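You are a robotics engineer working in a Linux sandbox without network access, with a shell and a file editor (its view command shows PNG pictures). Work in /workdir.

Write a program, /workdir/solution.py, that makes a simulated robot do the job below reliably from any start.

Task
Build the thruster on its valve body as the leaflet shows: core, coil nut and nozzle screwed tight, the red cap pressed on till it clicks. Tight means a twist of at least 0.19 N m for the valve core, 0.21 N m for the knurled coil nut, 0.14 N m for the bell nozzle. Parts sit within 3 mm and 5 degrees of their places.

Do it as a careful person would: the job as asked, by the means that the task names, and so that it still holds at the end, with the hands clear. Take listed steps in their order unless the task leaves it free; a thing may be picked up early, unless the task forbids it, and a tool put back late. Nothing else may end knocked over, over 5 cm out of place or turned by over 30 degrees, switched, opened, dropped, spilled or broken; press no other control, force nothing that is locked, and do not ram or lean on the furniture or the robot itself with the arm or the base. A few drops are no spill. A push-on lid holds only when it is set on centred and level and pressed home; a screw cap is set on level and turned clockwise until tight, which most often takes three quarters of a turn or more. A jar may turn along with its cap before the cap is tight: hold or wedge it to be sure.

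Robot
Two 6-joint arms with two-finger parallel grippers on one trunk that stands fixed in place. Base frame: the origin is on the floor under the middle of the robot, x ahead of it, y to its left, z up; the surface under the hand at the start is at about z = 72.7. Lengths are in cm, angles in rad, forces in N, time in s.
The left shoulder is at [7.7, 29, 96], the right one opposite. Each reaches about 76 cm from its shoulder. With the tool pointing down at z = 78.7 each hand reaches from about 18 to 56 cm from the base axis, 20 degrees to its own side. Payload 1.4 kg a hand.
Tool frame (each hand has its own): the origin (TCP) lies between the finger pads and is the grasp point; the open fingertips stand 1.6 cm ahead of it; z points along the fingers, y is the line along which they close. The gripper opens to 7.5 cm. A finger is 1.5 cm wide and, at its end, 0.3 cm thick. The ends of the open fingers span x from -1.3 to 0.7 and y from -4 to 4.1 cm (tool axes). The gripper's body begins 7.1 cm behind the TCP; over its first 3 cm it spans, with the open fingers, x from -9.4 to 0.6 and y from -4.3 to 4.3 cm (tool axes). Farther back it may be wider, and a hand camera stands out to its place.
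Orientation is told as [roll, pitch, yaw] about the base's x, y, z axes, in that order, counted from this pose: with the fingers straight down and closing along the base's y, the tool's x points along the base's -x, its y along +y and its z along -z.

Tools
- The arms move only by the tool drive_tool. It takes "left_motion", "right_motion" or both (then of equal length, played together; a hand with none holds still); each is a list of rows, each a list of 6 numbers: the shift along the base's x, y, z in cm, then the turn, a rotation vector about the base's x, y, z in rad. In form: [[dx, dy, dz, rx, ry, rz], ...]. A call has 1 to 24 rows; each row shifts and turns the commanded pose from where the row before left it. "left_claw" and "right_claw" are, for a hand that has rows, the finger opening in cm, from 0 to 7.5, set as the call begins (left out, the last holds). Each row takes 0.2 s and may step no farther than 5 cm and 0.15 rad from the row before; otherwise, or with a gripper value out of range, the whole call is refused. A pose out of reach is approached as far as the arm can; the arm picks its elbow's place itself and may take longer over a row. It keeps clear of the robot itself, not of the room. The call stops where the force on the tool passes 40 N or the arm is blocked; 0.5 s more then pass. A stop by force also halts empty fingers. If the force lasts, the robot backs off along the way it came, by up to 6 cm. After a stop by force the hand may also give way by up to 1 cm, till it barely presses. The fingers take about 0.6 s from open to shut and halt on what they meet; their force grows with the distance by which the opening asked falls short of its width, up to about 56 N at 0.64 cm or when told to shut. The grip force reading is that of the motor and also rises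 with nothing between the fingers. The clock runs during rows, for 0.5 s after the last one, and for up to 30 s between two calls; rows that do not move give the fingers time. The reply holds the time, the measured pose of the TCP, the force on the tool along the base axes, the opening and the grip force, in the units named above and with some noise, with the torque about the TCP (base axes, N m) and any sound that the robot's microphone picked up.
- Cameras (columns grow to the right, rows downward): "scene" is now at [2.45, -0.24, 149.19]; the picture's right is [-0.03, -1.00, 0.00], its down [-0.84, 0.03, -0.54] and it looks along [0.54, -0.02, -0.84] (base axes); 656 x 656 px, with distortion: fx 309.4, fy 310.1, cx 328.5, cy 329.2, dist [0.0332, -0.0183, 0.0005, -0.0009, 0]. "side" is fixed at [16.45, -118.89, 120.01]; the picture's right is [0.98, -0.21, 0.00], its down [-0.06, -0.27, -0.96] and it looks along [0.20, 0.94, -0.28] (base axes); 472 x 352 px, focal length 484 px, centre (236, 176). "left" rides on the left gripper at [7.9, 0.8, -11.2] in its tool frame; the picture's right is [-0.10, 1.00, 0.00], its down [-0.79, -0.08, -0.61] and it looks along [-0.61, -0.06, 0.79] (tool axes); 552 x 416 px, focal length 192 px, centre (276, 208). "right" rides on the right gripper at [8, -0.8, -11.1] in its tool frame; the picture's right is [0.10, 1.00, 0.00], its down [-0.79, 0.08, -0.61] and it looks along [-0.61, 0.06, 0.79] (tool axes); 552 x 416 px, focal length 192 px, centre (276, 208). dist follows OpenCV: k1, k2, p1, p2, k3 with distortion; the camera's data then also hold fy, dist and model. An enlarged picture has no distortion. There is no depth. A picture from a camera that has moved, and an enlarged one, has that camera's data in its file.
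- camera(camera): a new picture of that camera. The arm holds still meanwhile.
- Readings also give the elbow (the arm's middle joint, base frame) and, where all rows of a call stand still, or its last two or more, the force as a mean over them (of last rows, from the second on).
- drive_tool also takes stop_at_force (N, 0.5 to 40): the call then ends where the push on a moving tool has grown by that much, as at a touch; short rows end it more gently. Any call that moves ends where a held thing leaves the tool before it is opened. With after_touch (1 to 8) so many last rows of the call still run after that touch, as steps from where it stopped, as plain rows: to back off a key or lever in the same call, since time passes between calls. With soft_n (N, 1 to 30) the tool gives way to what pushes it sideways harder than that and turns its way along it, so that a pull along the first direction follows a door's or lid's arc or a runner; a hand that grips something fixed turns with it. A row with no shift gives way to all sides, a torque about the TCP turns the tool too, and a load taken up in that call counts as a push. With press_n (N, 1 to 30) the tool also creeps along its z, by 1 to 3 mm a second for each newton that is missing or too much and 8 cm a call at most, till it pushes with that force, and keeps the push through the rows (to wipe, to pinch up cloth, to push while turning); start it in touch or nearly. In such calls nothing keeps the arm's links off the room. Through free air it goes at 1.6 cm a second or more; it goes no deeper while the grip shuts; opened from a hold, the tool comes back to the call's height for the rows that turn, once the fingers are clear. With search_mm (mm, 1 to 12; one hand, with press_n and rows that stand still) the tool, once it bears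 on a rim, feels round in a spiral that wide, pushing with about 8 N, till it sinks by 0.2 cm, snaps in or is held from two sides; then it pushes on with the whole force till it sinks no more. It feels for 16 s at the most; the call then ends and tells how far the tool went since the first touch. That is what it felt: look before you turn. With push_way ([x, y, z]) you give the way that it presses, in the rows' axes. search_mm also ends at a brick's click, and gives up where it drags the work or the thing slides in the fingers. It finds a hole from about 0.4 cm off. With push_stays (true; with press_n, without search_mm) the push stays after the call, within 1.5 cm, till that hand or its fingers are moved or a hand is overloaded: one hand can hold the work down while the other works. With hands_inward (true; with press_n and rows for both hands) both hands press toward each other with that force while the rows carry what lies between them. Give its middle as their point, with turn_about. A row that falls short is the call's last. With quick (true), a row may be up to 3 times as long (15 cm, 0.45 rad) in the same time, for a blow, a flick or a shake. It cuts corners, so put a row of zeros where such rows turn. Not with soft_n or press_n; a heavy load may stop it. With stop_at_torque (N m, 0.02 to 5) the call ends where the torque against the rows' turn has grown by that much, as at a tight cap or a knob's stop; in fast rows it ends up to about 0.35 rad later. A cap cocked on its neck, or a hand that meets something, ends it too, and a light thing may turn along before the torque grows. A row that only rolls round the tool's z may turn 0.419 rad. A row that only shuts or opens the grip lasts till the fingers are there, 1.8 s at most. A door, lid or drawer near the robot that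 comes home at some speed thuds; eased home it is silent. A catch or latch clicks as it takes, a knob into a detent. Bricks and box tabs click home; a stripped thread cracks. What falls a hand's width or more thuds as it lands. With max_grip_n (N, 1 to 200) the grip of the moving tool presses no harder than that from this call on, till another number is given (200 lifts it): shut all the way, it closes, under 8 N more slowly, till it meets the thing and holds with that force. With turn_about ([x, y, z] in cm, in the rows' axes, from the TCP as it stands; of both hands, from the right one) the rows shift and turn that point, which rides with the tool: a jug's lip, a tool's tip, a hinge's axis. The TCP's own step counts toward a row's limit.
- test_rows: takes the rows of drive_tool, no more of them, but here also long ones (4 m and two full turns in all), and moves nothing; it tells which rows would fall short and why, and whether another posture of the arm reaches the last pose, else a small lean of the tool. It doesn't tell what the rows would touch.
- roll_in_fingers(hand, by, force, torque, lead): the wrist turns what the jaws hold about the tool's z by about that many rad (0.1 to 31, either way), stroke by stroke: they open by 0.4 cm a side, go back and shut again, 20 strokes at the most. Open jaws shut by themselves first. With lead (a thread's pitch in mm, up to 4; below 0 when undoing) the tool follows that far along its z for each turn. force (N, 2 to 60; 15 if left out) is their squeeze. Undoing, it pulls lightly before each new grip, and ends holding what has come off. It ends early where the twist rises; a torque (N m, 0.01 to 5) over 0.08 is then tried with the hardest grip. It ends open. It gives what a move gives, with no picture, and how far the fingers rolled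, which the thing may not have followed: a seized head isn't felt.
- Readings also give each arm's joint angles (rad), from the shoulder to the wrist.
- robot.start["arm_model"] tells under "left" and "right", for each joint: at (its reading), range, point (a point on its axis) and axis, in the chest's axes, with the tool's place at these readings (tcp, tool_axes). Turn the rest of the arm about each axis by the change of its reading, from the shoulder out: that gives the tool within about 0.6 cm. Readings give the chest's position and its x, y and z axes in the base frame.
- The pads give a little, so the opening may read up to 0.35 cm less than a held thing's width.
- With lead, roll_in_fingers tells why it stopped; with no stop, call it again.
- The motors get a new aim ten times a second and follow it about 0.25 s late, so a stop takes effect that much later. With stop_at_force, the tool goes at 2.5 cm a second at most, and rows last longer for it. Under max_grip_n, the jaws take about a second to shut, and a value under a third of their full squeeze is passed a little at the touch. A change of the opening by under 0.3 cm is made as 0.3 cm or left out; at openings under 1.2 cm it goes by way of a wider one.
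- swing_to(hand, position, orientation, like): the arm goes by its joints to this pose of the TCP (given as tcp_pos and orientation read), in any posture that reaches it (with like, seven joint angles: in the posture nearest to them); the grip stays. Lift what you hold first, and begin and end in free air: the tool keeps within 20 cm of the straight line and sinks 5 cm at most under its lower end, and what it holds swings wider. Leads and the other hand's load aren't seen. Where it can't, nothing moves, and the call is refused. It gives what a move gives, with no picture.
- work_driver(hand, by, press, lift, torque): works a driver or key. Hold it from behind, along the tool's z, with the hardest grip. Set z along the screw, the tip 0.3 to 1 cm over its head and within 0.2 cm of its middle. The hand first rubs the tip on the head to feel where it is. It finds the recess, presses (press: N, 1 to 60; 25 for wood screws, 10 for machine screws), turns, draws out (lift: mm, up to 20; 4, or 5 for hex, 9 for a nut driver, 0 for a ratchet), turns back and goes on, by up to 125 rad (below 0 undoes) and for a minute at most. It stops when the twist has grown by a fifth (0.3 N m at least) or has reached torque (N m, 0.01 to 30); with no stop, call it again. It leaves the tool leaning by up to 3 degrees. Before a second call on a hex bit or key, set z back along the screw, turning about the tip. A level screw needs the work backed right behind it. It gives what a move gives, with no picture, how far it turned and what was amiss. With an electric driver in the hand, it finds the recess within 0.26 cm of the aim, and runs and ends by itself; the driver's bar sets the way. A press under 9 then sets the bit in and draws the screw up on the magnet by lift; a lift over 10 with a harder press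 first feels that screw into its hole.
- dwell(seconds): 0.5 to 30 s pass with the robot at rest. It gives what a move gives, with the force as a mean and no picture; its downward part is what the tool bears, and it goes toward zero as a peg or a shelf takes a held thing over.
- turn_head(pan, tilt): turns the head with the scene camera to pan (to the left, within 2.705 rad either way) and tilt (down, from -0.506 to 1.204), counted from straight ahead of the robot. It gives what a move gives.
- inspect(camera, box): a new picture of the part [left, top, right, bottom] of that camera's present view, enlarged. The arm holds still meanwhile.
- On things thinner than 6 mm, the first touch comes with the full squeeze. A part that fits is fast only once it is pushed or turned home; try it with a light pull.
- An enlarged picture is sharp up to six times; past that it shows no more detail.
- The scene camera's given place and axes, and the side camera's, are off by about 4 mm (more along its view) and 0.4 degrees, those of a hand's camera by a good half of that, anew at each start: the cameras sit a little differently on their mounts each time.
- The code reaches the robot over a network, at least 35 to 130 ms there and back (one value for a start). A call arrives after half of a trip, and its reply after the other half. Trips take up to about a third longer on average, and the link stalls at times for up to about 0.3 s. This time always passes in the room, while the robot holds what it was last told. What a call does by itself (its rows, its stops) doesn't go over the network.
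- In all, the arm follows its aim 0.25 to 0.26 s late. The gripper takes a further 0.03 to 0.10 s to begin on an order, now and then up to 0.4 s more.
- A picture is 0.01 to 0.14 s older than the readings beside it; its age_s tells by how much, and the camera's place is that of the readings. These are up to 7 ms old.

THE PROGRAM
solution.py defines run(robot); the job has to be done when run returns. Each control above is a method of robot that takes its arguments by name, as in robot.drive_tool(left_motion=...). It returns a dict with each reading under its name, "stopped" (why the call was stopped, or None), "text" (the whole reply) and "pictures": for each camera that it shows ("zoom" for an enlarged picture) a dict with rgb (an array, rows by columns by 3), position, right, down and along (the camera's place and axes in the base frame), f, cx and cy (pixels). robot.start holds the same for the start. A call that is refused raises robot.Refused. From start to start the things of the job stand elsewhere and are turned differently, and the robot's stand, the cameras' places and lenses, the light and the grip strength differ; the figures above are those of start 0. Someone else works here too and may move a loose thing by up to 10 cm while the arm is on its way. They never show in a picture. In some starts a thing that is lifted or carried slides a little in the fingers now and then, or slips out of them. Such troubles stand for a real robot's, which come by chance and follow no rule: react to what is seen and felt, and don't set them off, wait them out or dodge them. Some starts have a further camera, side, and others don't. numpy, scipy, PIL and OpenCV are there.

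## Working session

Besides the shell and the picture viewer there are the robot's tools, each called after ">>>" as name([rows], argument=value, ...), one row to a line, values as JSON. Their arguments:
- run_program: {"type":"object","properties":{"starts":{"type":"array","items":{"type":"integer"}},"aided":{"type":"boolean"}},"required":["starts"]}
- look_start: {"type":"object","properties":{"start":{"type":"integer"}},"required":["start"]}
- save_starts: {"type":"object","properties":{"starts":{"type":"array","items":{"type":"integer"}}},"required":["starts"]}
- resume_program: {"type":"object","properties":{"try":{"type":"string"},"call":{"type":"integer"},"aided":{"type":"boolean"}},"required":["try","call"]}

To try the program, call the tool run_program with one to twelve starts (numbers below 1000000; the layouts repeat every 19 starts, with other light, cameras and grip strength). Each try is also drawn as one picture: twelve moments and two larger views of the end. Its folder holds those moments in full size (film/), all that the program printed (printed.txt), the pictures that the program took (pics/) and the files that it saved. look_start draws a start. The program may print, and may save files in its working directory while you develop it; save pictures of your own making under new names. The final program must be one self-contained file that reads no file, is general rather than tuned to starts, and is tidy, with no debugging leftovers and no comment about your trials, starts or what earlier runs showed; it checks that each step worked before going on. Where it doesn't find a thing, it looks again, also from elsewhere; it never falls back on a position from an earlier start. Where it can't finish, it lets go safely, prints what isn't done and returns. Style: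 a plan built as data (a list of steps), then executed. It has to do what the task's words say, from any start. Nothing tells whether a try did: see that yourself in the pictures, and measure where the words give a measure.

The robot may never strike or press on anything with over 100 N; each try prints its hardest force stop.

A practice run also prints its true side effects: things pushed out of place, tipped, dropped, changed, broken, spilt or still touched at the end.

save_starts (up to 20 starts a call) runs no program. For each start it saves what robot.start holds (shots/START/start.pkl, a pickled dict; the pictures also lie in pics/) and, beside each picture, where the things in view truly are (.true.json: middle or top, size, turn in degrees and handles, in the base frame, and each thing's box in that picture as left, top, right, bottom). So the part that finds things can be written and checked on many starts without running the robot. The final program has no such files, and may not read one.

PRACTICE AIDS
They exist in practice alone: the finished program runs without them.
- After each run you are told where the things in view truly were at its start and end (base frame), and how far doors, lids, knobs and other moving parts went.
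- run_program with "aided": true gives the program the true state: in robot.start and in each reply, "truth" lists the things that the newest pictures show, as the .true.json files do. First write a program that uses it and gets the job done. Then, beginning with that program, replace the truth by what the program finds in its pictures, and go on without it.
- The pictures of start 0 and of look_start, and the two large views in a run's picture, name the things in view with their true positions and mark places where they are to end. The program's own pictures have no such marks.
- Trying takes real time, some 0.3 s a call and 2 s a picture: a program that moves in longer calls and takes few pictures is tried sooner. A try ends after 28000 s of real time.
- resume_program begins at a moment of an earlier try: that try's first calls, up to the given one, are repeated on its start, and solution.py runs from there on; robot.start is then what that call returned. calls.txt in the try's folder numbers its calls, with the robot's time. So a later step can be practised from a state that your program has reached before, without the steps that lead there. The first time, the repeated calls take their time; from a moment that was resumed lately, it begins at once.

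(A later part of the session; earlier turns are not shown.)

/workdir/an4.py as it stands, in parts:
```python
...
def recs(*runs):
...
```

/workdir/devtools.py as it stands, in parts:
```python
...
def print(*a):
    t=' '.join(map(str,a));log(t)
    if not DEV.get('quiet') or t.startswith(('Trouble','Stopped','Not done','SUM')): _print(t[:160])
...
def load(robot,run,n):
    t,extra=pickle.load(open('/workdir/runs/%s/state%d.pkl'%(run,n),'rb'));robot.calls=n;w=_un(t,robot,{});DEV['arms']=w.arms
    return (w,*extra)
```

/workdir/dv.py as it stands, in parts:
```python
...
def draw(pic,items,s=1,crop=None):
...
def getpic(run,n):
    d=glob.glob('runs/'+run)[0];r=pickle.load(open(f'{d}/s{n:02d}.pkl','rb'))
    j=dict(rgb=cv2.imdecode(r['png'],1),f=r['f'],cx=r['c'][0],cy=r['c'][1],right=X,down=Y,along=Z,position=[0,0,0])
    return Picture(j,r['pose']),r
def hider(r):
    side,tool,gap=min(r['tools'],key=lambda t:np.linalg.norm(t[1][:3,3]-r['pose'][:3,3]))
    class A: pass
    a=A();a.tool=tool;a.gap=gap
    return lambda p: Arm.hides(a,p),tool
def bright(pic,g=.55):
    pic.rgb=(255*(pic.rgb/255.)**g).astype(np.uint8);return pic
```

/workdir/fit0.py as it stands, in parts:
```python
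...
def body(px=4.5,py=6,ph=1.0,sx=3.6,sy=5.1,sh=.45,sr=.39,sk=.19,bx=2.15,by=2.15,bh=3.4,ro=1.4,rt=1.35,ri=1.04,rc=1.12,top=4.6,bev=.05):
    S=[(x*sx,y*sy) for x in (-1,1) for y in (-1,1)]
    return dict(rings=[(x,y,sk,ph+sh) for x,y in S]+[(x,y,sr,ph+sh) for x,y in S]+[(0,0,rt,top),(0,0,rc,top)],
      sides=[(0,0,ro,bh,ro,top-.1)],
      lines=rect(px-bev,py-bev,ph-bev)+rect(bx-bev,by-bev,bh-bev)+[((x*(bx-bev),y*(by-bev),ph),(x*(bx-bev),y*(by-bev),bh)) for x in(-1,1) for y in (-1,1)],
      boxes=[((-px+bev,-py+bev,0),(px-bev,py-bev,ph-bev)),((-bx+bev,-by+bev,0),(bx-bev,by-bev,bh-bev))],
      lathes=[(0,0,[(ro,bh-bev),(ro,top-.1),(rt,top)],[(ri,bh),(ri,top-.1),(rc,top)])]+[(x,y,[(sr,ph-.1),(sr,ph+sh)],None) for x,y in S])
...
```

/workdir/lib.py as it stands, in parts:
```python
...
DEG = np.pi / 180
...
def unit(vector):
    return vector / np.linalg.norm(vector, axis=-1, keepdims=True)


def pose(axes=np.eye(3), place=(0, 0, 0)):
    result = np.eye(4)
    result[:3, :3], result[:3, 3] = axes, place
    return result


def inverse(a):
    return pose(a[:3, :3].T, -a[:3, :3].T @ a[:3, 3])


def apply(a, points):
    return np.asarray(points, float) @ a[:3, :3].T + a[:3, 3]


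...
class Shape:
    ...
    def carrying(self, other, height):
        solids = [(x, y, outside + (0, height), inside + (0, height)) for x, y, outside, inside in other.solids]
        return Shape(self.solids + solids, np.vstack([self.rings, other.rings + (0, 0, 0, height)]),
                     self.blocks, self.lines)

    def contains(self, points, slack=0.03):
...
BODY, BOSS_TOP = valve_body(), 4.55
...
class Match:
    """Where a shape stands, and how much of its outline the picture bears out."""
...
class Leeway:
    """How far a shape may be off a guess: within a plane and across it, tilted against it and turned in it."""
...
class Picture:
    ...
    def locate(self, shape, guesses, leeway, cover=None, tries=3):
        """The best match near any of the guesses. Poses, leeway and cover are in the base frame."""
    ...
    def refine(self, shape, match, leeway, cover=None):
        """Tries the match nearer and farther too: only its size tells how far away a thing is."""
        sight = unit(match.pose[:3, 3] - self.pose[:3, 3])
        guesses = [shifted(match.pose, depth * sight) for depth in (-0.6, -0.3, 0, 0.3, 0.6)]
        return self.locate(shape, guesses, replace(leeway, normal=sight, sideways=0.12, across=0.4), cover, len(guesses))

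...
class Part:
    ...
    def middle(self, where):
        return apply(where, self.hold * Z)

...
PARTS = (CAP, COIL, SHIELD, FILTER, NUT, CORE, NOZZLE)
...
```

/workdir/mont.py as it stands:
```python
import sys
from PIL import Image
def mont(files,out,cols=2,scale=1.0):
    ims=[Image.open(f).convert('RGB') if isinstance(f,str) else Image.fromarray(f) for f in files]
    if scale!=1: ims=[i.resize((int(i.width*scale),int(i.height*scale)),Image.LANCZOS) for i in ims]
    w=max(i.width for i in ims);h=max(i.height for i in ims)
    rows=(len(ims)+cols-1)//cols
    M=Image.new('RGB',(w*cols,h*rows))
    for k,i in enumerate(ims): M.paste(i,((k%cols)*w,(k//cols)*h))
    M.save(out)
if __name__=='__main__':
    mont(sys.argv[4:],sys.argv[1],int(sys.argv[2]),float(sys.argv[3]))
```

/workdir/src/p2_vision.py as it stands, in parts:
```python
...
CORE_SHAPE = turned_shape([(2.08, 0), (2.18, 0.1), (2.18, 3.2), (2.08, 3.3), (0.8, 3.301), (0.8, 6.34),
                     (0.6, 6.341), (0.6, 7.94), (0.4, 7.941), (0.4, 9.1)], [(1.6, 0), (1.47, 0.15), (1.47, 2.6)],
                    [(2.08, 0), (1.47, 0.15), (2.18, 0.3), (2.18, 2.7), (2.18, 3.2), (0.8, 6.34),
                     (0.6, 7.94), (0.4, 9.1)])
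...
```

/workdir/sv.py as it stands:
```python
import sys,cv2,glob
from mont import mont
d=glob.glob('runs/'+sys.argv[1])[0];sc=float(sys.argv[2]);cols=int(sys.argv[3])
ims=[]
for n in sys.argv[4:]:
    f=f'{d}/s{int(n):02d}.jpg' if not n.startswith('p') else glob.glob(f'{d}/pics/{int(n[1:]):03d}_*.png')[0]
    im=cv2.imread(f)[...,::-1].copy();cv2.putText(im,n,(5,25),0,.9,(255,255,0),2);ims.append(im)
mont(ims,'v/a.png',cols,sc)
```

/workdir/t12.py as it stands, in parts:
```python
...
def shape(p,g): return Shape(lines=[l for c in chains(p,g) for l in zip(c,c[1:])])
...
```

>>> run_program(starts=[1,4], aided=true)

```text
start 1: the program ran to its end; ended at 1059 s after 603 calls; force stops 0; side effects: th nozzle is still touched; picture: runs/028_start1/film.png
truly, at the start (base frame, cm): sintered gas filter middle [29.2, -4.6, 74.0], turned 83.0 degrees; solenoid coil middle [54.0, 12.5, 74.1], turned 57.0 degrees; coil shield middle [57.9, -22.1, 73.6], turned 166.0 degrees; valve core middle [41.1, -17.0, 74.8], turned 112.0 degrees; knurled coil nut middle [50.2, -31.3, 73.4], turned -69.0 degrees; bell nozzle middle [52.6, 31.4, 74.3], turned 123.0 degrees; nozzle dust cap middle [42.7, 11.3, 73.5], turned -147.0 degrees
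truly, at the end (base frame, cm): sintered gas filter middle [52.0, -6.0, 77.4], turned 1.0 degrees; solenoid coil middle [52.0, -6.0, 80.8], turned 60.0 degrees; coil shield middle [52.0, -6.0, 81.6], turned -153.0 degrees; valve core middle [52.0, -6.0, 80.7], turned -108.0 degrees; knurled coil nut middle [52.0, -6.0, 83.2], turned -75.0 degrees; bell nozzle middle [52.0, -6.0, 86.9], turned -157.0 degrees; nozzle dust cap middle [42.7, 11.3, 73.5], turned -147.0 degrees; leaflet middle [71.5, 14.9, 86.0], turned -99.0 degrees; mirror segment middle [39.0, -67.0, 73.5], turned -96.0 degrees; mirror segment middle [47.5, -67.0, 73.5], turned -76.0 degrees; mirror segment middle [39.0, -76.0, 73.5], turned -70.0 degrees
Trouble: the fingers did not close on the nozzle
Trouble: the fingers did not close on the nozzle
Trouble: the fingers did not close on the nozzle
Trouble: the fingers did not close on the nozzle
Trouble: the fingers did not close on the nozzle
Trouble: the fingers did not close on the nozzle
Trouble: the fingers did not close on the nozzle
Stopped: no attempt has worked
Not done: screw the bell nozzle tight
Not done: press the red cap on till it clicks

start 4: the program ran to its end; ended at 443 s after 270 calls; force stops 0; side effects: none; picture: runs/028_start4/film.png
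truly, at the start (base frame, cm): sintered gas filter middle [46.9, 14.4, 74.0], turned -141.0 degrees; solenoid coil middle [53.8, 21.5, 74.1], turned -162.0 degrees; coil shield middle [44.7, -19.9, 73.6], turned 133.0 degrees; valve core middle [39.8, 3.1, 74.8], turned 69.0 degrees; knurled coil nut middle [58.0, -28.3, 73.4], turned -170.0 degrees; bell nozzle middle [52.4, 46.6, 74.3], turned -141.0 degrees; nozzle dust cap middle [54.1, 31.4, 73.5], turned 48.0 degrees
truly, at the end (base frame, cm): sintered gas filter middle [57.0, 9.0, 77.4], turned 178.0 degrees; solenoid coil middle [57.0, 9.0, 80.8], turned -163.0 degrees; coil shield middle [57.0, 9.0, 81.6], turned 160.0 degrees; valve core middle [57.0, 9.0, 80.7], turned -149.0 degrees; knurled coil nut middle [58.0, -28.3, 73.4], turned -170.0 degrees; bell nozzle middle [52.4, 46.6, 74.3], turned -141.0 degrees; nozzle dust cap middle [54.1, 31.4, 73.5], turned 48.0 degrees; leaflet middle [75.3, 19.2, 86.0], turned -103.0 degrees
Trouble: the right hand's camera does not make out the valve body
Trouble: the right hand's camera does not make out the valve body
Trouble: the right hand's camera does not make out the valve body
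Trouble: the right hand's camera does not make out the valve body
Trouble: the right hand's camera does not make out the valve body
Trouble: the right hand's camera does not make out the valve body
Trouble: the right hand's camera does not make out the valve body
Stopped: no attempt has worked
Not done: screw the coil nut tight
Not done: screw the bell nozzle tight
Not done: press the red cap on till it clicks
```

```bash
cd /workdir; grep -v '^  [0-9]' runs/028_start1/log.txt | cut -c1-150 | head -120
```

```text
2@3 fingers left 0.84 [0.37 0.25 -0.51] <01>
4@7 fingers right 0.96 [-0.01 -0.05 -0.06] <02>
6@7 fixtures 0.75 0.88 [52.27 -5.59]
STATE 6
8@7 survey [0.82 0.78 0.80 0.82 0.84 0.51 0.62]
8@7 grasp filter right 0.39 
10@17 fingers right 0.96 [0.00 -0.00 0.00] <03>
11@17 calib right 0.81 [0.18 1.08 0.45 3.18 -2.66 1.27] <04>
13@20 fingers right 0.87 [-0.00 -0.00 0.00] <05>
14@20 calib right 0.68 [-0.06 -0.16 0.19 -0.48 -0.11 -0.09] <06>
16@24 fingers right 0.92 [0.00 -0.00 0.00] <07>
17@24 calib right 0.79 [-0.04 0.05 0.02 -0.30 0.31 0.18] <08>
19@30 hover 0.88 [-0.11 0.24 -0.04] <09>
24@36 hold 1.88 [0.78 0.80 0.80] [0.03 -0.01 1.11] 0.36 <10>
STATE 24
24@36 offer 30.00 0.12
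26@40 hold 1.88 [0.78 0.78 0.78] [0.03 -0.01 1.11] 0.08 <11>
27@40 stack 0.73 [-0.03 -0.04 0.00 -0.08 -0.19 0.26] <12>
31@45 settled [0.05 0.01 5.20]
36@49 hold 1.88 [0.54 0.41 0.54] [0.07 -0.01 1.06] 0.26 <13>
37@49 stack 0.65 [0.03 0.04 -0.00 0.13 -0.10 -0.06] <14>
38@49 seated [-0.04 -0.00 -0.02] T [52.0, -6.0, 77.4] y1.0 t2
41@52 mounted 0.77 [-0.06 -0.03 -0.01] <16>
42@52 DONE filter T [52.0, -6.0, 77.4] y1.0 t0
STATE 42
45@58 survey [0.83 0.77 0.80 0.82 0.52 0.62]
45@58 grasp valve core right 1.27 
48@67 hover 0.57 [-0.28 -0.14 -0.35] <17>
55@76 hold 4.09 [0.64 0.44 0.64] [0.26 0.01 1.11] 1.55 <18>
STATE 55
55@76 offer 60.00 0.33
57@82 hold 4.09 [0.55 0.56 0.56] [0.28 0.01 1.11] 0.13 <19>
58@82 stack 0.58 [-0.10 -0.17 -0.04 -0.29 -0.15 -0.05] <20>
64@88 settled [0.03 0.00 6.30]
69@93 hold 4.09 [0.53 0.38 0.54] [0.24 0.01 1.14] 0.26 <21>
70@93 stack 0.47 [0.01 0.08 0.06 0.26 0.01 0.11] <22>
71@93 seated [0.22 -0.05 0.16] T [51.9, -6.2, 81.3] y-107.0 t1
72@98 strokes 5.99 40 100 -40
143@246 proof 0.10 78.90 0.38 T [52.0, -6.0, 80.7] y-101.0 t0
152@260 proof 0.03 47.48 0.65 T [52.0, -6.0, 80.7] y-108.0 t0
155@263 mounted 0.47 [-0.00 -0.05 -0.02] <42>
156@263 DONE valve core T [52.0, -6.0, 80.7] y-108.0 t0
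STATE 156
159@269 survey [0.83 0.77 0.81 0.82 0.63]
159@269 grasp coil left 0.64 
162@276 fingers left 0.92 [0.01 0.00 -0.01] <43>
163@276 calib left 0.59 [0.20 1.03 -0.73 3.62 0.35 -0.48] <44>
165@281 fingers left 0.91 [0.00 -0.00 0.01] <45>
166@281 calib left 0.63 [0.39 1.25 -0.37 4.30 0.37 -0.84] <46>
168@284 fingers left 0.91 [-0.00 0.00 0.00] <47>
169@284 calib left 0.61 [-0.21 -0.17 -0.04 -0.15 0.32 0.44] <48>
171@289 hover 0.83 [0.22 -0.02 -0.03] <49>
176@295 hold 3.92 [0.78 0.80 0.79] [0.30 0.01 1.29] 0.14 <50>
STATE 176
176@295 offer 320.00 0.18
178@299 hold 3.92 [0.78 0.79 0.79] [0.31 0.00 1.29] 0.04 <51>
179@299 stack 0.61 [0.38 0.07 0.17 -0.08 -0.15 0.14] <52>
183@304 settled [-0.01 0.02 13.18]
192@315 wriggle 0.20 9.51 [-0.29 -0.06 8.82] T [52.0, -6.0, 82.8] y59.0 t2
197@320 hold 3.92 [0.70 0.40 0.70] [0.31 0.00 1.28] 0.06 <53>
198@320 stack 0.56 [-0.18 -0.09 0.02 0.20 -0.25 0.13] <54>
199@320 seated [-0.04 0.06 0.01] T [52.0, -6.0, 80.8] y60.0 t1
202@324 mounted 0.79 [-0.08 0.11 0.03] <56>
203@324 DONE coil T [52.0, -6.0, 80.8] y60.0 t0
STATE 203
207@331 survey [0.83 0.81 0.82 0.62]
207@331 grasp shield right 1.22 
209@336 hover 0.85 [0.14 -0.40 0.16] <57>
214@342 hold 4.73 [0.73 0.73 0.73] [0.41 -0.01 1.16] 0.25 <58>
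STATE 214
214@342 offer 30.00 0.07
216@346 hold 4.73 [0.70 0.71 0.71] [0.43 -0.01 1.14] 0.08 <59>
217@346 stack 0.65 [0.24 -0.00 -0.04 -0.01 -0.34 0.21] <60>
222@352 settled [0.02 -0.01 12.83]
232@363 hold 4.73 [0.58 0.59 0.59] [0.42 -0.01 1.15] 0.09 <61>
233@363 stack 0.55 [-0.15 0.00 -0.01 0.29 -0.23 -0.30] <62>
234@363 seated [0.08 -0.04 -0.03] T [52.0, -6.1, 81.6] y-173.0 t1
237@367 mounted 0.77 [0.09 0.00 -0.09] <64>
238@367 DONE shield T [52.0, -6.0, 81.6] y-173.0 t0
STATE 238
241@372 survey [0.83 0.82 0.63]
241@372 grasp coil nut right 0.99 
243@377 hover 0.81 [-0.14 -0.45 0.17] <65>
248@382 hold 2.83 [0.63 0.74 0.74] [0.02 -0.00 1.41] 0.61 <66>
STATE 248
248@382 offer 60.00 0.16
250@386 hold 2.83 [0.74 0.75 0.74] [0.02 -0.00 1.42] 0.21 <67>
251@386 stack 0.57 [0.21 0.02 -0.33 0.39 0.08 0.07] <68>
255@391 settled [-0.00 -0.00 12.93]
260@395 hold 2.83 [0.48 0.63 0.63] [0.02 -0.01 1.42] 2.75 <69>
261@395 stack 0.57 [-0.03 -0.01 0.12 0.07 0.13 0.04] <70>
262@395 seated [-0.03 0.04 0.10] T [52.0, -6.0, 84.2] y-46.0 t0
263@400 strokes 6.05 40 100 -40
376@659 proof 0.05 64.25 0.67 T [52.0, -6.0, 83.2] y-69.0 t0
385@671 proof 0.01 12.31 0.75 T [52.0, -6.0, 83.2] y-75.0 t0
388@674 mounted 0.64 [-0.05 -0.11 0.07] <106>
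389@674 DONE coil nut T [52.0, -6.0, 83.2] y-75.0 t0
STATE 389
393@682 survey [0.83 0.63]
393@682 grasp nozzle left 4.96 
395@688 fingers left 0.95 [0.02 0.00 -0.03] <107>
396@688 calib left 0.58 [0.03 -0.11 0.06 -0.19 -0.17 -0.14] <108>
398@694 fingers left 0.86 [0.00 -0.00 0.00] <109>
399@694 calib left 0.66 [0.14 0.10 -0.03 0.21 -0.24 -0.24] <110>
401@701 hover 0.68 [-0.21 0.20 -0.25] <111>
408@709 hold 3.67 [0.67 0.71 0.71] [0.41 -0.01 1.22] 2.24 <112>
STATE 408
408@709 offer 0.00 5.75
410@715 hold 3.67 [0.65 0.65 0.68] [0.38 -0.00 1.29] 0.35 <113>
411@715 stack 0.66 [0.23 0.22 0.17 0.15 -0.45 0.12] <114>
416@721 settled [-0.02 -0.08 12.88]
419@723 hold 3.64 [0.68 0.68 0.69] [0.38 -0.00 1.32] 1.26 <115>
420@723 stack 0.68 [-0.10 -0.06 -0.24 0.01 0.28 0.09] <116>
421@723 seated [-0.04 -0.02 0.11] T [52.0, -6.0, 87.2] y-160.0 t0
422@728 strokes 9.99 50 10 -80
498@891 proof 0.11 76.14 0.39 T [52.0, -6.0, 86.9] y-159.0 t0
   STOP 506 stopped in row 5 (left hand): the held thing left the tool; the commanded pose is now the measured one
Trouble: the fingers did not close on the nozzle
515@921 strokes 10.21 50 10 -80
517@924 mounted 0.73 [-0.06 -0.05 0.01] <146>
```

```bash
cd /workdir && for d in runs/027_start*; do stat -c '%y %n' $d/drives.pkl $d/film.png | cut -c12-19,36-; done | paste - - ; for n in 01 10 16 24 42 56 64 70 106 121 146; do stat -c '%y %n' runs/028_start1/s$n.jpg | cut -c12-19,36-; done;  stat -c '%y %n' runs/028_start1/log.txt runs/028_start1/film.png runs/028_start4/log.txt runs/028_start4/film.png| cut -c12-19,36-; ls runs/028_start1 | grep -v '^s[0-9]'; ps aux | head -20 | cut -c1-200
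```

```text
05:14:37 runs/027_start0/drives.pkl	00:00:00 runs/027_start0/film.png
05:15:11 runs/027_start1/drives.pkl	00:00:00 runs/027_start1/film.png
05:14:34 runs/027_start2/drives.pkl	00:00:00 runs/027_start2/film.png
05:14:35 runs/027_start3/drives.pkl	00:00:00 runs/027_start3/film.png
05:15:13 runs/027_start4/drives.pkl	00:00:00 runs/027_start4/film.png
05:15:11 runs/027_start5/drives.pkl	00:00:00 runs/027_start5/film.png
05:15:14 runs/027_start6/drives.pkl	00:00:00 runs/027_start6/film.png
05:14:35 runs/027_start7/drives.pkl	00:00:00 runs/027_start7/film.png
05:24:09 runs/028_start1/s01.jpg
05:25:15 runs/028_start1/s10.jpg
05:25:50 runs/028_start1/s16.jpg
05:27:53 runs/028_start1/s24.jpg
05:32:44 runs/028_start1/s42.jpg
05:34:37 runs/028_start1/s56.jpg
05:36:02 runs/028_start1/s64.jpg
05:37:01 runs/028_start1/s70.jpg
05:47:31 runs/028_start1/s106.jpg
05:50:19 runs/028_start1/s121.jpg
05:56:22 runs/028_start1/s146.jpg
06:01:50 runs/028_start1/log.txt
00:00:00 runs/028_start1/film.png
05:38:13 runs/028_start4/log.txt
00:00:00 runs/028_start4/film.png
calls.txt
drives.pkl
film
film.png
log.txt
pics
printed.txt
solution.py
state156.pkl
state176.pkl
state203.pkl
state214.pkl
state238.pkl
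state24.pkl
state248.pkl
state389.pkl
state408.pkl
state42.pkl
state55.pkl
state6.pkl
USER       PID %CPU %MEM    VSZ   RSS TTY      STAT START   TIME COMMAND
root         1  0.2  0.3  65324 13192 ?        S<Ll 00:35   0:53 /process_api --firecracker-init --addr 0.0.0.0:2024 --max-ws-buffer-size 32768 --block-local-connections --log-vsock-port 5002 --contro
root         2  0.0  0.0      0     0 ?        S    00:35   0:00 [kthreadd]
root         3  0.0  0.0      0     0 ?        S    00:35   0:00 [pool_workqueue_release]
root         4  0.0  0.0      0     0 ?        I<   00:35   0:00 [kworker/R-rcu_gp]
root         5  0.0  0.0      0     0 ?        I<   00:35   0:00 [kworker/R-sync_wq]
root         6  0.0  0.0      0     0 ?        I<   00:35   0:00 [kworker/R-kvfree_rcu_reclaim]
root         7  0.0  0.0      0     0 ?        I<   00:35   0:00 [kworker/R-slub_flushwq]
root         8  0.0  0.0      0     0 ?        I<   00:35   0:00 [kworker/R-netns]
root        10  0.0  0.0      0     0 ?        I<   00:35   0:00 [kworker/0:0H-kblockd]
root        13  0.0  0.0      0     0 ?        I<   00:35   0:00 [kworker/R-mm_percpu_wq]
root        14  0.0  0.0      0     0 ?        S    00:35   0:00 [ksoftirqd/0]
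root        15  0.0  0.0      0     0 ?        I    00:35   0:01 [rcu_preempt]
root        16  0.0  0.0      0     0 ?        S    00:35   0:00 [rcu_exp_par_gp_kthread_worker/0]
root        17  0.0  0.0      0     0 ?        S    00:35   0:00 [rcu_exp_gp_kthread_worker]
root        18  0.0  0.0      0     0 ?        S    00:35   0:00 [migration/0]
root        19  0.0  0.0      0     0 ?        I<   00:35   0:00 [kworker/R-vmap_drain]
root        20  0.0  0.0      0     0 ?        I<   00:35   0:00 [kworker/R-vmap_drain_helpers]
root        21  0.0  0.0      0     0 ?        S    00:35   0:00 [cpuhp/0]
root        22  0.0  0.0      0     0 ?        S    00:35   0:00 [cpuhp/1]
```

```bash
cd /workdir && sed -n '/^498@/,/^517@/p' runs/028_start1/log.txt | cut -c1-150; tail -22 runs/028_start1/log.txt | cut -c1-150;  grep -v '^  [0-9]' runs/028_start4/log.txt | grep -E 'calib|survey|hover|mounted|proof|wrig|seated|strokes' | cut -c1-130 | head -40
```

```text
498@891 proof 0.11 76.14 0.39 T [52.0, -6.0, 86.9] y-159.0 t0
  501@896 stack 0.70 [0.05 0.06 0.04 0.05 -0.03 0.03] <141>
  501@896 mounted 0.64 [-0.11 -0.02 0.05] <142>
  503@899 back [0.10 0.00 -0.36]
  505@902 stroke 0.05 3.58 5.93 -0.01 STOP
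   STOP 506 stopped in row 5 (left hand): the held thing left the tool; the commanded pose is now the measured one
  506@904 proof 0.05 17.80 0.04
  507@908 stroke 0.05 0.00 84.50 0.07 
  510@913 stack 0.68 [-0.08 -0.21 -0.09 -0.18 0.18 -0.08] <143>
  510@913 mounted 0.69 [-0.14 -0.02 0.07] <144>
  512@916 back [0.21 -1.37 -0.03]
Trouble: the fingers did not close on the nozzle
515@921 strokes 10.21 50 10 -80
  517@924 stack 0.65 [-0.20 -0.14 -0.17 -0.10 -0.16 -0.01] <145>
517@924 mounted 0.73 [-0.06 -0.05 0.01] <146>
574@1015 mounted 0.74 [-0.06 -0.00 0.01] <164>
575@1017 strokes 10.07 50 10 -80
  578@1022 stack 0.72 [0.34 0.34 0.27 0.02 0.05 -0.04] <165>
  578@1022 mounted 0.67 [-0.12 -0.02 0.06] <166>
  580@1024 back [-0.27 0.25 -0.43]
  582@1028 stroke 0.06 0.70 21.66 0.01 STOP
584@1029 proof 0.06 30.70 0.48 T [52.0, -6.0, 86.9] y-159.0 t0
  587@1034 stack 0.66 [-0.13 -0.31 -0.07 -0.17 0.08 -0.11] <167>
  587@1034 mounted 0.68 [-0.14 -0.02 0.08] <168>
  589@1036 back [0.14 -1.57 0.11]
Trouble: the fingers did not close on the nozzle
592@1042 strokes 10.23 50 10 -80
  594@1044 stack 0.64 [-0.14 -0.09 -0.16 -0.11 -0.16 -0.03] <169>
594@1044 mounted 0.71 [-0.09 -0.03 0.04] <170>
595@1046 strokes 10.10 50 10 -80
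  598@1050 stack 0.67 [0.36 0.62 0.22 0.37 -0.02 0.20] <171>
  598@1050 mounted 0.69 [-0.09 -0.04 0.05] <172>
  600@1054 back [-0.24 1.25 -0.37]
Trouble: the fingers did not close on the nozzle
Stopped: no attempt has worked
Not done: screw the bell nozzle tight
Not done: press the red cap on till it clicks
8@8 survey [0.85 0.80 0.85 0.86 0.90 0.55 0.56]
11@17 calib left 0.81 [0.45 1.31 -0.43 2.75 4.47 2.88] <04>
14@21 calib left 0.72 [-0.49 -0.14 -0.30 -0.13 0.48 -0.08] <06>
17@25 calib left 0.76 [-0.13 -0.03 -0.22 0.28 0.63 -0.42] <08>
19@28 hover 0.92 [-0.03 -0.10 -0.26] <09>
39@47 seated [0.02 0.01 0.05] T [57.0, 9.0, 77.5] y178.0 t1
42@51 mounted 0.83 [-0.06 0.03 -0.02] <16>
46@56 survey [0.84 0.82 0.84 0.89 0.55 0.57]
48@61 hover 0.66 [0.01 -0.10 -0.45] <17>
68@89 wriggle 0.20 4.50 [0.03 -0.14 3.89] T [57.0, 9.0, 81.1] y-149.0 t0
72@90 seated [0.23 0.01 -0.13] T [57.0, 9.0, 81.1] y-149.0 t0
73@95 strokes 8.23 45 30 -80
126@233 proof -0.05 101.72 0.35 T [57.0, 9.0, 80.7] y-147.0 t0
135@247 proof -0.06 20.49 0.54 T [57.0, 9.0, 80.7] y-149.0 t0
138@250 mounted 0.51 [0.01 -0.03 -0.16] <46>
142@255 survey [0.84 0.82 0.84 0.89 0.56]
144@260 hover 0.88 [0.19 -0.03 -0.22] <47>
168@291 wriggle 0.20 9.25 [-0.16 0.10 7.98] T [57.0, 9.0, 82.2] y-163.0 t3
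174@294 seated [-0.08 0.01 0.05] T [57.0, 9.0, 80.9] y-163.0 t2
177@298 mounted 0.80 [-0.08 0.05 0.00] <54>
181@303 survey [0.84 0.84 0.89 0.57]
184@311 hover 0.81 [0.01 -0.27 0.49] <55>
210@337 seated [0.06 0.01 -0.04] T [57.0, 9.1, 81.6] y161.0 t0
213@341 mounted 0.78 [0.02 0.01 -0.10] <62>
217@346 survey [0.84 0.89 0.57]
220@352 calib right 0.38 [0.95 1.90 2.27 4.51 -4.52 -1.34] <64>
225@361 survey [0.84 0.89 0.57]
228@367 calib right 0.60 [1.30 2.36 2.08 4.09 -4.02 1.47] <66>
233@376 survey [0.84 0.89 0.58]
236@381 calib right 0.54 [-0.11 -0.02 0.16 0.31 -0.32 0.04] <68>
241@390 survey [0.84 0.89 0.57]
244@396 calib right 0.57 [-0.12 0.02 0.10 0.34 -0.31 -0.07] <70>
249@404 survey [0.84 0.89 0.58]
252@410 calib right 0.54 [-0.03 0.04 0.08 0.36 -0.41 -0.09] <72>
257@419 survey [0.84 0.89 0.58]
260@425 calib right 0.54 [-0.19 -0.05 0.06 0.24 -0.12 0.08] <74>
265@433 survey [0.84 0.89 0.59]
268@439 calib right 0.53 [-0.11 -0.02 0.12 0.35 -0.28 -0.12] <76>
```

```bash
cd /workdir && export OMP_NUM_THREADS=1 OPENBLAS_NUM_THREADS=1 && sed -n '/^422@/,/^498@/p' runs/028_start1/log.txt | grep -E 'back|stroke|proof' | cut -c1-70 | paste - - - | cut -c1-200; cat > an7.py <<'EOF'
from an4 import *
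runs=sys.argv[3:];prev={}
for n,k,r,l in recs(*runs):
    s='left' if 'left_motion' in k else 'right'
    if int(sys.argv[1])<=n<=int(sys.argv[2]):
        print(n,s[0],len(k[s+'_motion']),'t%.1f'%r['time_s'],' '.join('%.2f'%x for x in np.delete(r[s+'_joint angles'],2)),'| gap',r[s+'_finger_gap'],'F',r[s+'_ft_force'],(r['stopped'] or '')[:60])
EOF
python an7.py 499 513 028_start1; python sv.py 028_start1 0.7 4 42 41 142 144
```

```text
422@728 strokes 9.99 50 10 -80	  427@736 back [0.07 -0.01 0.01]	  429@742 stroke 0.40 3.67 84.53 0.06 
  434@750 back [-0.05 -0.04 0.11]	  436@756 stroke 0.37 3.70 84.58 0.06 	  441@764 back [0.07 0.13 -0.00]
  443@770 stroke 0.33 3.67 84.87 0.06 	  448@778 back [0.06 -0.09 0.18]	  450@786 stroke 0.30 3.58 84.74 0.04 
  453@791 back [-0.14 0.04 0.09]	  455@798 stroke 0.27 3.61 84.84 0.06 	  458@803 back [0.05 0.06 0.03]
  460@810 stroke 0.26 3.67 84.47 0.11 	  465@818 back [-0.12 -0.09 0.13]	  467@825 stroke 0.22 3.70 84.71 0.10 
  472@833 back [0.17 0.25 0.07]	  474@840 stroke 0.20 3.70 84.84 0.05 	  479@848 back [0.07 0.21 -0.03]
  481@854 stroke 0.16 3.64 84.81 0.06 	  484@859 back [-0.03 -0.11 0.10]	  486@866 stroke 0.14 3.58 84.41 0.05 
  489@872 back [-0.11 -0.02 -0.09]	  491@878 stroke 0.14 3.64 84.30 0.04 	  494@883 back [-0.12 -0.19 -0.02]
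  496@889 stroke 0.11 3.67 67.42 -0.28 STOP	498@891 proof 0.11 76.14 0.39 T [52.0, -6.0, 86.9] y-159.0 t0	
499 l 1 t892.1 0.54 0.84 1.14 0.50 1.10 -0.51 | gap 5.4 F [-4.2, 1.9, -1.2] 
500 l 19 t896.5 0.80 0.97 0.86 0.76 2.29 0.73 | gap 5.4 F [3.4, -4.0, 0.1] 
502 l 2 t898.0 0.82 0.96 0.89 0.74 2.32 0.72 | gap 5.4 F [2.9, -3.0, 0.3] 
503 l 2 t899.0 0.82 0.95 0.89 0.74 2.32 0.72 | gap 5.4 F [2.4, -4.2, -0.3] 
504 l 1 t900.4 0.82 0.94 0.89 0.74 2.31 0.73 | gap 3.58 F [3.3, -2.9, -0.2] 
505 l 16 t901.9 0.79 0.82 1.13 0.51 2.19 0.57 | gap 3.58 F [-2.4, 2.3, -0.7] stopped in row 4 (left hand): the torque grew by the amount 
506 l 5 t904.2 0.77 0.78 1.22 0.33 2.03 0.38 | gap 0.0 F [-0.2, 0.1, -0.3] stopped in row 5 (left hand): the held thing left the tool; 
507 l 14 t907.7 0.53 0.87 1.06 0.58 1.02 -0.64 | gap 0.0 F [-4.9, 0.3, 1.2] 
508 l 1 t908.9 0.52 0.88 1.03 0.58 1.01 -0.66 | gap 5.4 F [-2.2, 0.2, 2.5] 
509 l 19 t913.3 0.80 0.93 0.92 0.76 2.30 0.67 | gap 5.38 F [0.2, -0.5, 4.1] 
511 l 2 t914.8 0.80 0.93 0.93 0.74 2.29 0.66 | gap 5.35 F [-1.2, 2.0, 5.1] 
512 l 2 t915.8 0.80 0.93 0.93 0.74 2.28 0.64 | gap 5.32 F [-3.4, 5.2, 5.7] 
513 l 1 t918.8 0.79 0.92 0.95 0.72 2.25 0.61 | gap 0.36 F [-4.0, 4.9, 5.9] 
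```

View /workdir/v/a.png

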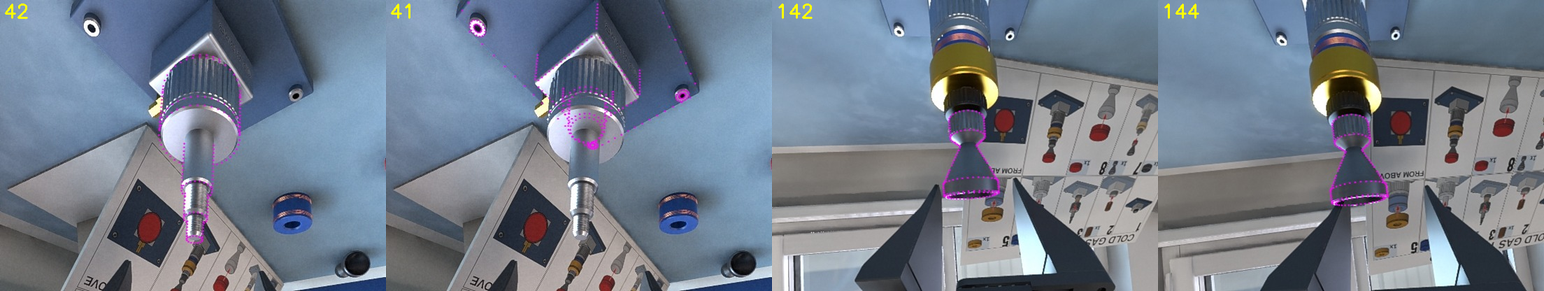

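```bash
cd /workdir && export OMP_NUM_THREADS=1 OPENBLAS_NUM_THREADS=1
cat > t13.py <<'EOF'
from dv import *
import lib
lib.note=lambda *a,**k:None
np.set_printoptions(suppress=True,precision=3,linewidth=200)
BY={p.name:p for p in PARTS}
def items(runs,whats):
    for run in runs:
        for f in sorted(glob.glob(f'runs/{run}/s[0-9]*.pkl'),key=lambda f:int(f.split('/s')[-1][:-4])):
            n=int(f.split('/s')[-1][:-4]);r=pickle.load(open(f,'rb'))
            if r['what'] in whats: yield run,n,r
def stack_of(r):
    s=BODY
    for k in r['ctx']['mounted']: s=s.carrying(BY[k].shape,BY[k].seat)
    return s
if __name__=='__main__':
  out={}
  for run,n,r in items(sys.argv[1:],['mounted']):
    part=BY[r['ctx']['part']];pic,_=getpic(run,n);h,tool=hider(r);st=r['ctx']['stack'];S=stack_of(r)
    back=inverse(r['where']);sight=unit(r['where'][:3,3]-pic.pose[:3,3])
    m=pic.locate(S,[st],Leeway(sight,.2,.5,.6*DEG,.6*DEG),lambda p:h(p)|part.shape.contains(apply(back,p)))
    bs=inverse(m.pose);cov=lambda p:h(p)|S.contains(apply(bs,p))
    f=pic.refine(part.shape,Match(r['where'],0),Leeway(Z,0,0,.7*DEG,.7*DEG),cov)
    mid=part.middle(f.pose);eye=pic.pose[:3,3];a=apply(bs,eye);b=apply(bs,mid)
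    k=-(a[:2]@(b-a)[:2])/((b-a)[:2]@(b-a)[:2]);p=a+k*(b-a)
    out.setdefault(part.name,[]).append((k,p[2]-part.hold*k-part.seat,m.quality,f.quality))
  for k,v in out.items():
    v=np.array(v);print(k,len(v),'scale',np.median(v[:,0]).round(4),v[:,0].std().round(4),'last heights',v[-3:,1],'q',v[:,2:].mean(0),v[:,2:].min(0))
EOF
time python t13.py 028_start1 028_start4
```

```text
filter 2 scale 0.9907 0.0007 last heights [-0.016 -0.016] q [0.689 0.841] [0.64 0.8 ]
valve core 22 scale 0.9806 0.0085 last heights [-0.028 -0.044 -0.115] q [0.671 0.551] [0.53  0.498]
coil 2 scale 1.0088 0.0018 last heights [-0.081 -0.082] q [0.623 0.796] [0.619 0.787]
shield 2 scale 0.9907 0.0011 last heights [-0.005 -0.071] q [0.608 0.812] [0.584 0.805]
coil nut 18 scale 0.9997 0.0045 last heights [ 0.007 -0.006  0.033] q [0.583 0.659] [0.522 0.614]
nozzle 28 scale 1.0008 0.0039 last heights [0.027 0.073 0.02 ] q [0.689 0.686] [0.624 0.642]
real	0m22.783s
user	0m22.308s
sys	0m0.275s
```

```bash
cd /workdir && export OMP_NUM_THREADS=1 OPENBLAS_NUM_THREADS=1 && python - <<'EOF'
from dv import *
ims=[]
for run,n in (('028_start1',17),('028_start1',19),('028_start4',17),('028_start4',19)):
    pic,r=getpic(run,n);h,tool=hider(r)
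    ims.append(draw(bright(pic,.8),[(CORE_SHAPE,inverse(pic.pose)@r['where'])],2,25))
mont(ims,'v/a.png',2,1)
EOF
```

```text
(no output)
```

View /workdir/v/a.png

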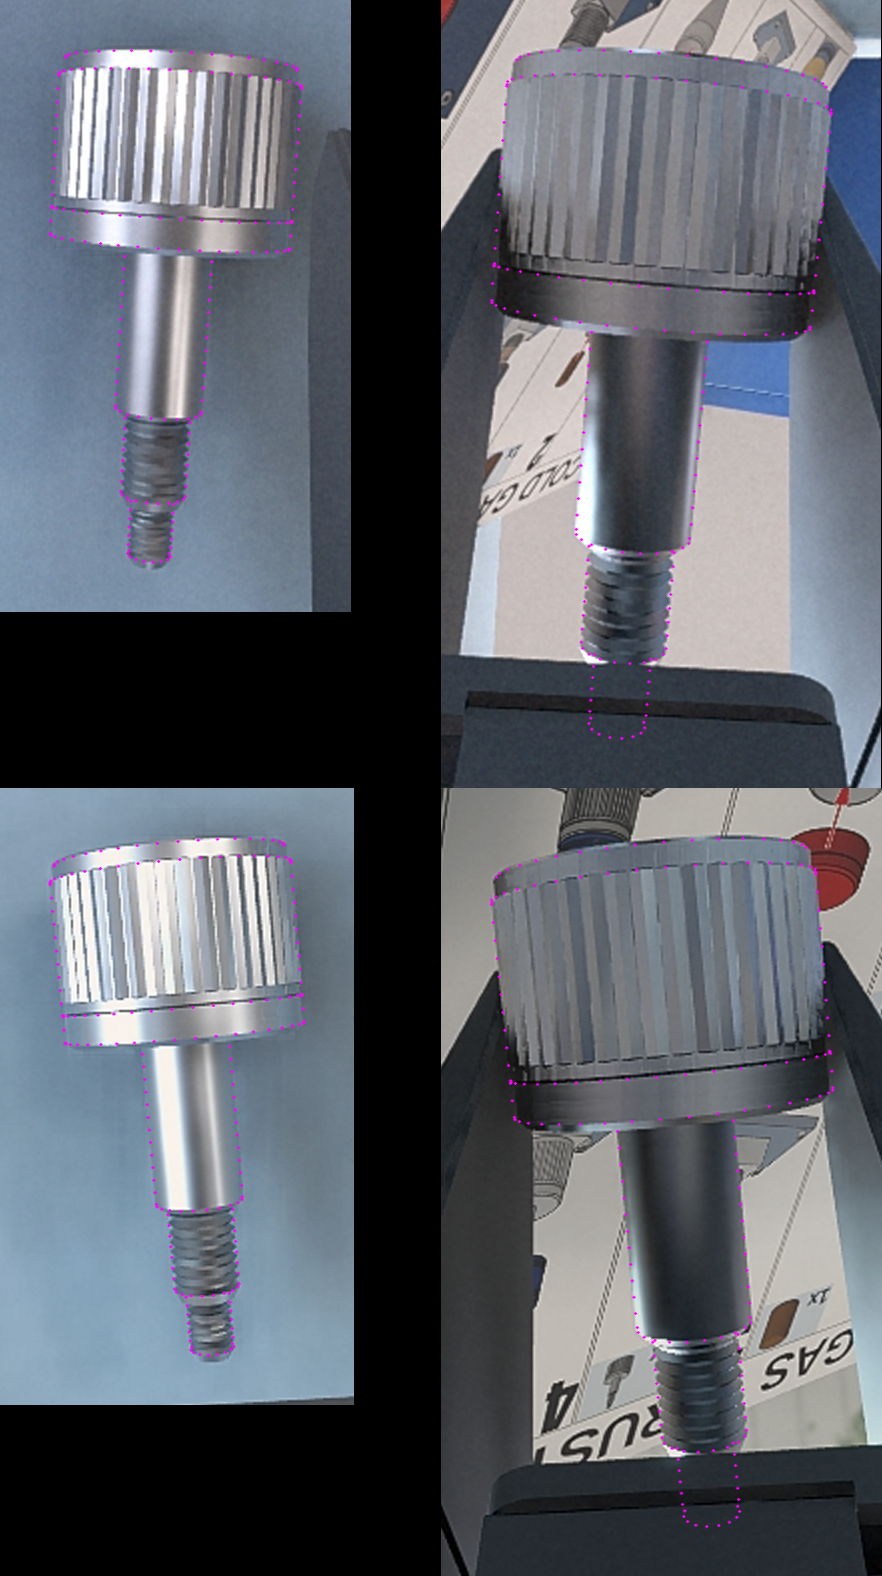

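```bash
cd /workdir; wc -l src/*; cat mk.sh; ls
```

```text
  130 src/p1_geometry.py
  296 src/p2_vision.py
  229 src/p3_arm.py
  213 src/p4_bench.py
  152 src/p5_planner.py
  468 src/p6_work.py
   35 src/p7_plan.py
 1523 total
#!/bin/sh
cd /workdir; cat src/p* > lib.py; cat lib.py devtools.py $1 > solution.py; python -c "import ast;ast.parse(open('solution.py').read())"
an2.py
an3.py
an4.py
an5.py
an6.py
an7.py
c1.py
c2.py
c3.py
devtools.py
dv.py
e1.py
e10.py
e11.py
e12.py
e13.py
e14.py
e2.py
e3.py
e4.py
e5.py
e6.py
e7.py
e8.py
e9.py
explib.py
fit0.py
kin.py
lib.py
mk.sh
mont.py
pics
runs
shots
solution.py
src
src_ctx3
start0
sv.py
t1.py
t10.py
t11.py
t12.py
t13.py
t2.py
t2b.py
t3.py
t4.py
t5.py
t6.py
t7.py
t8.py
t9.py
v
```

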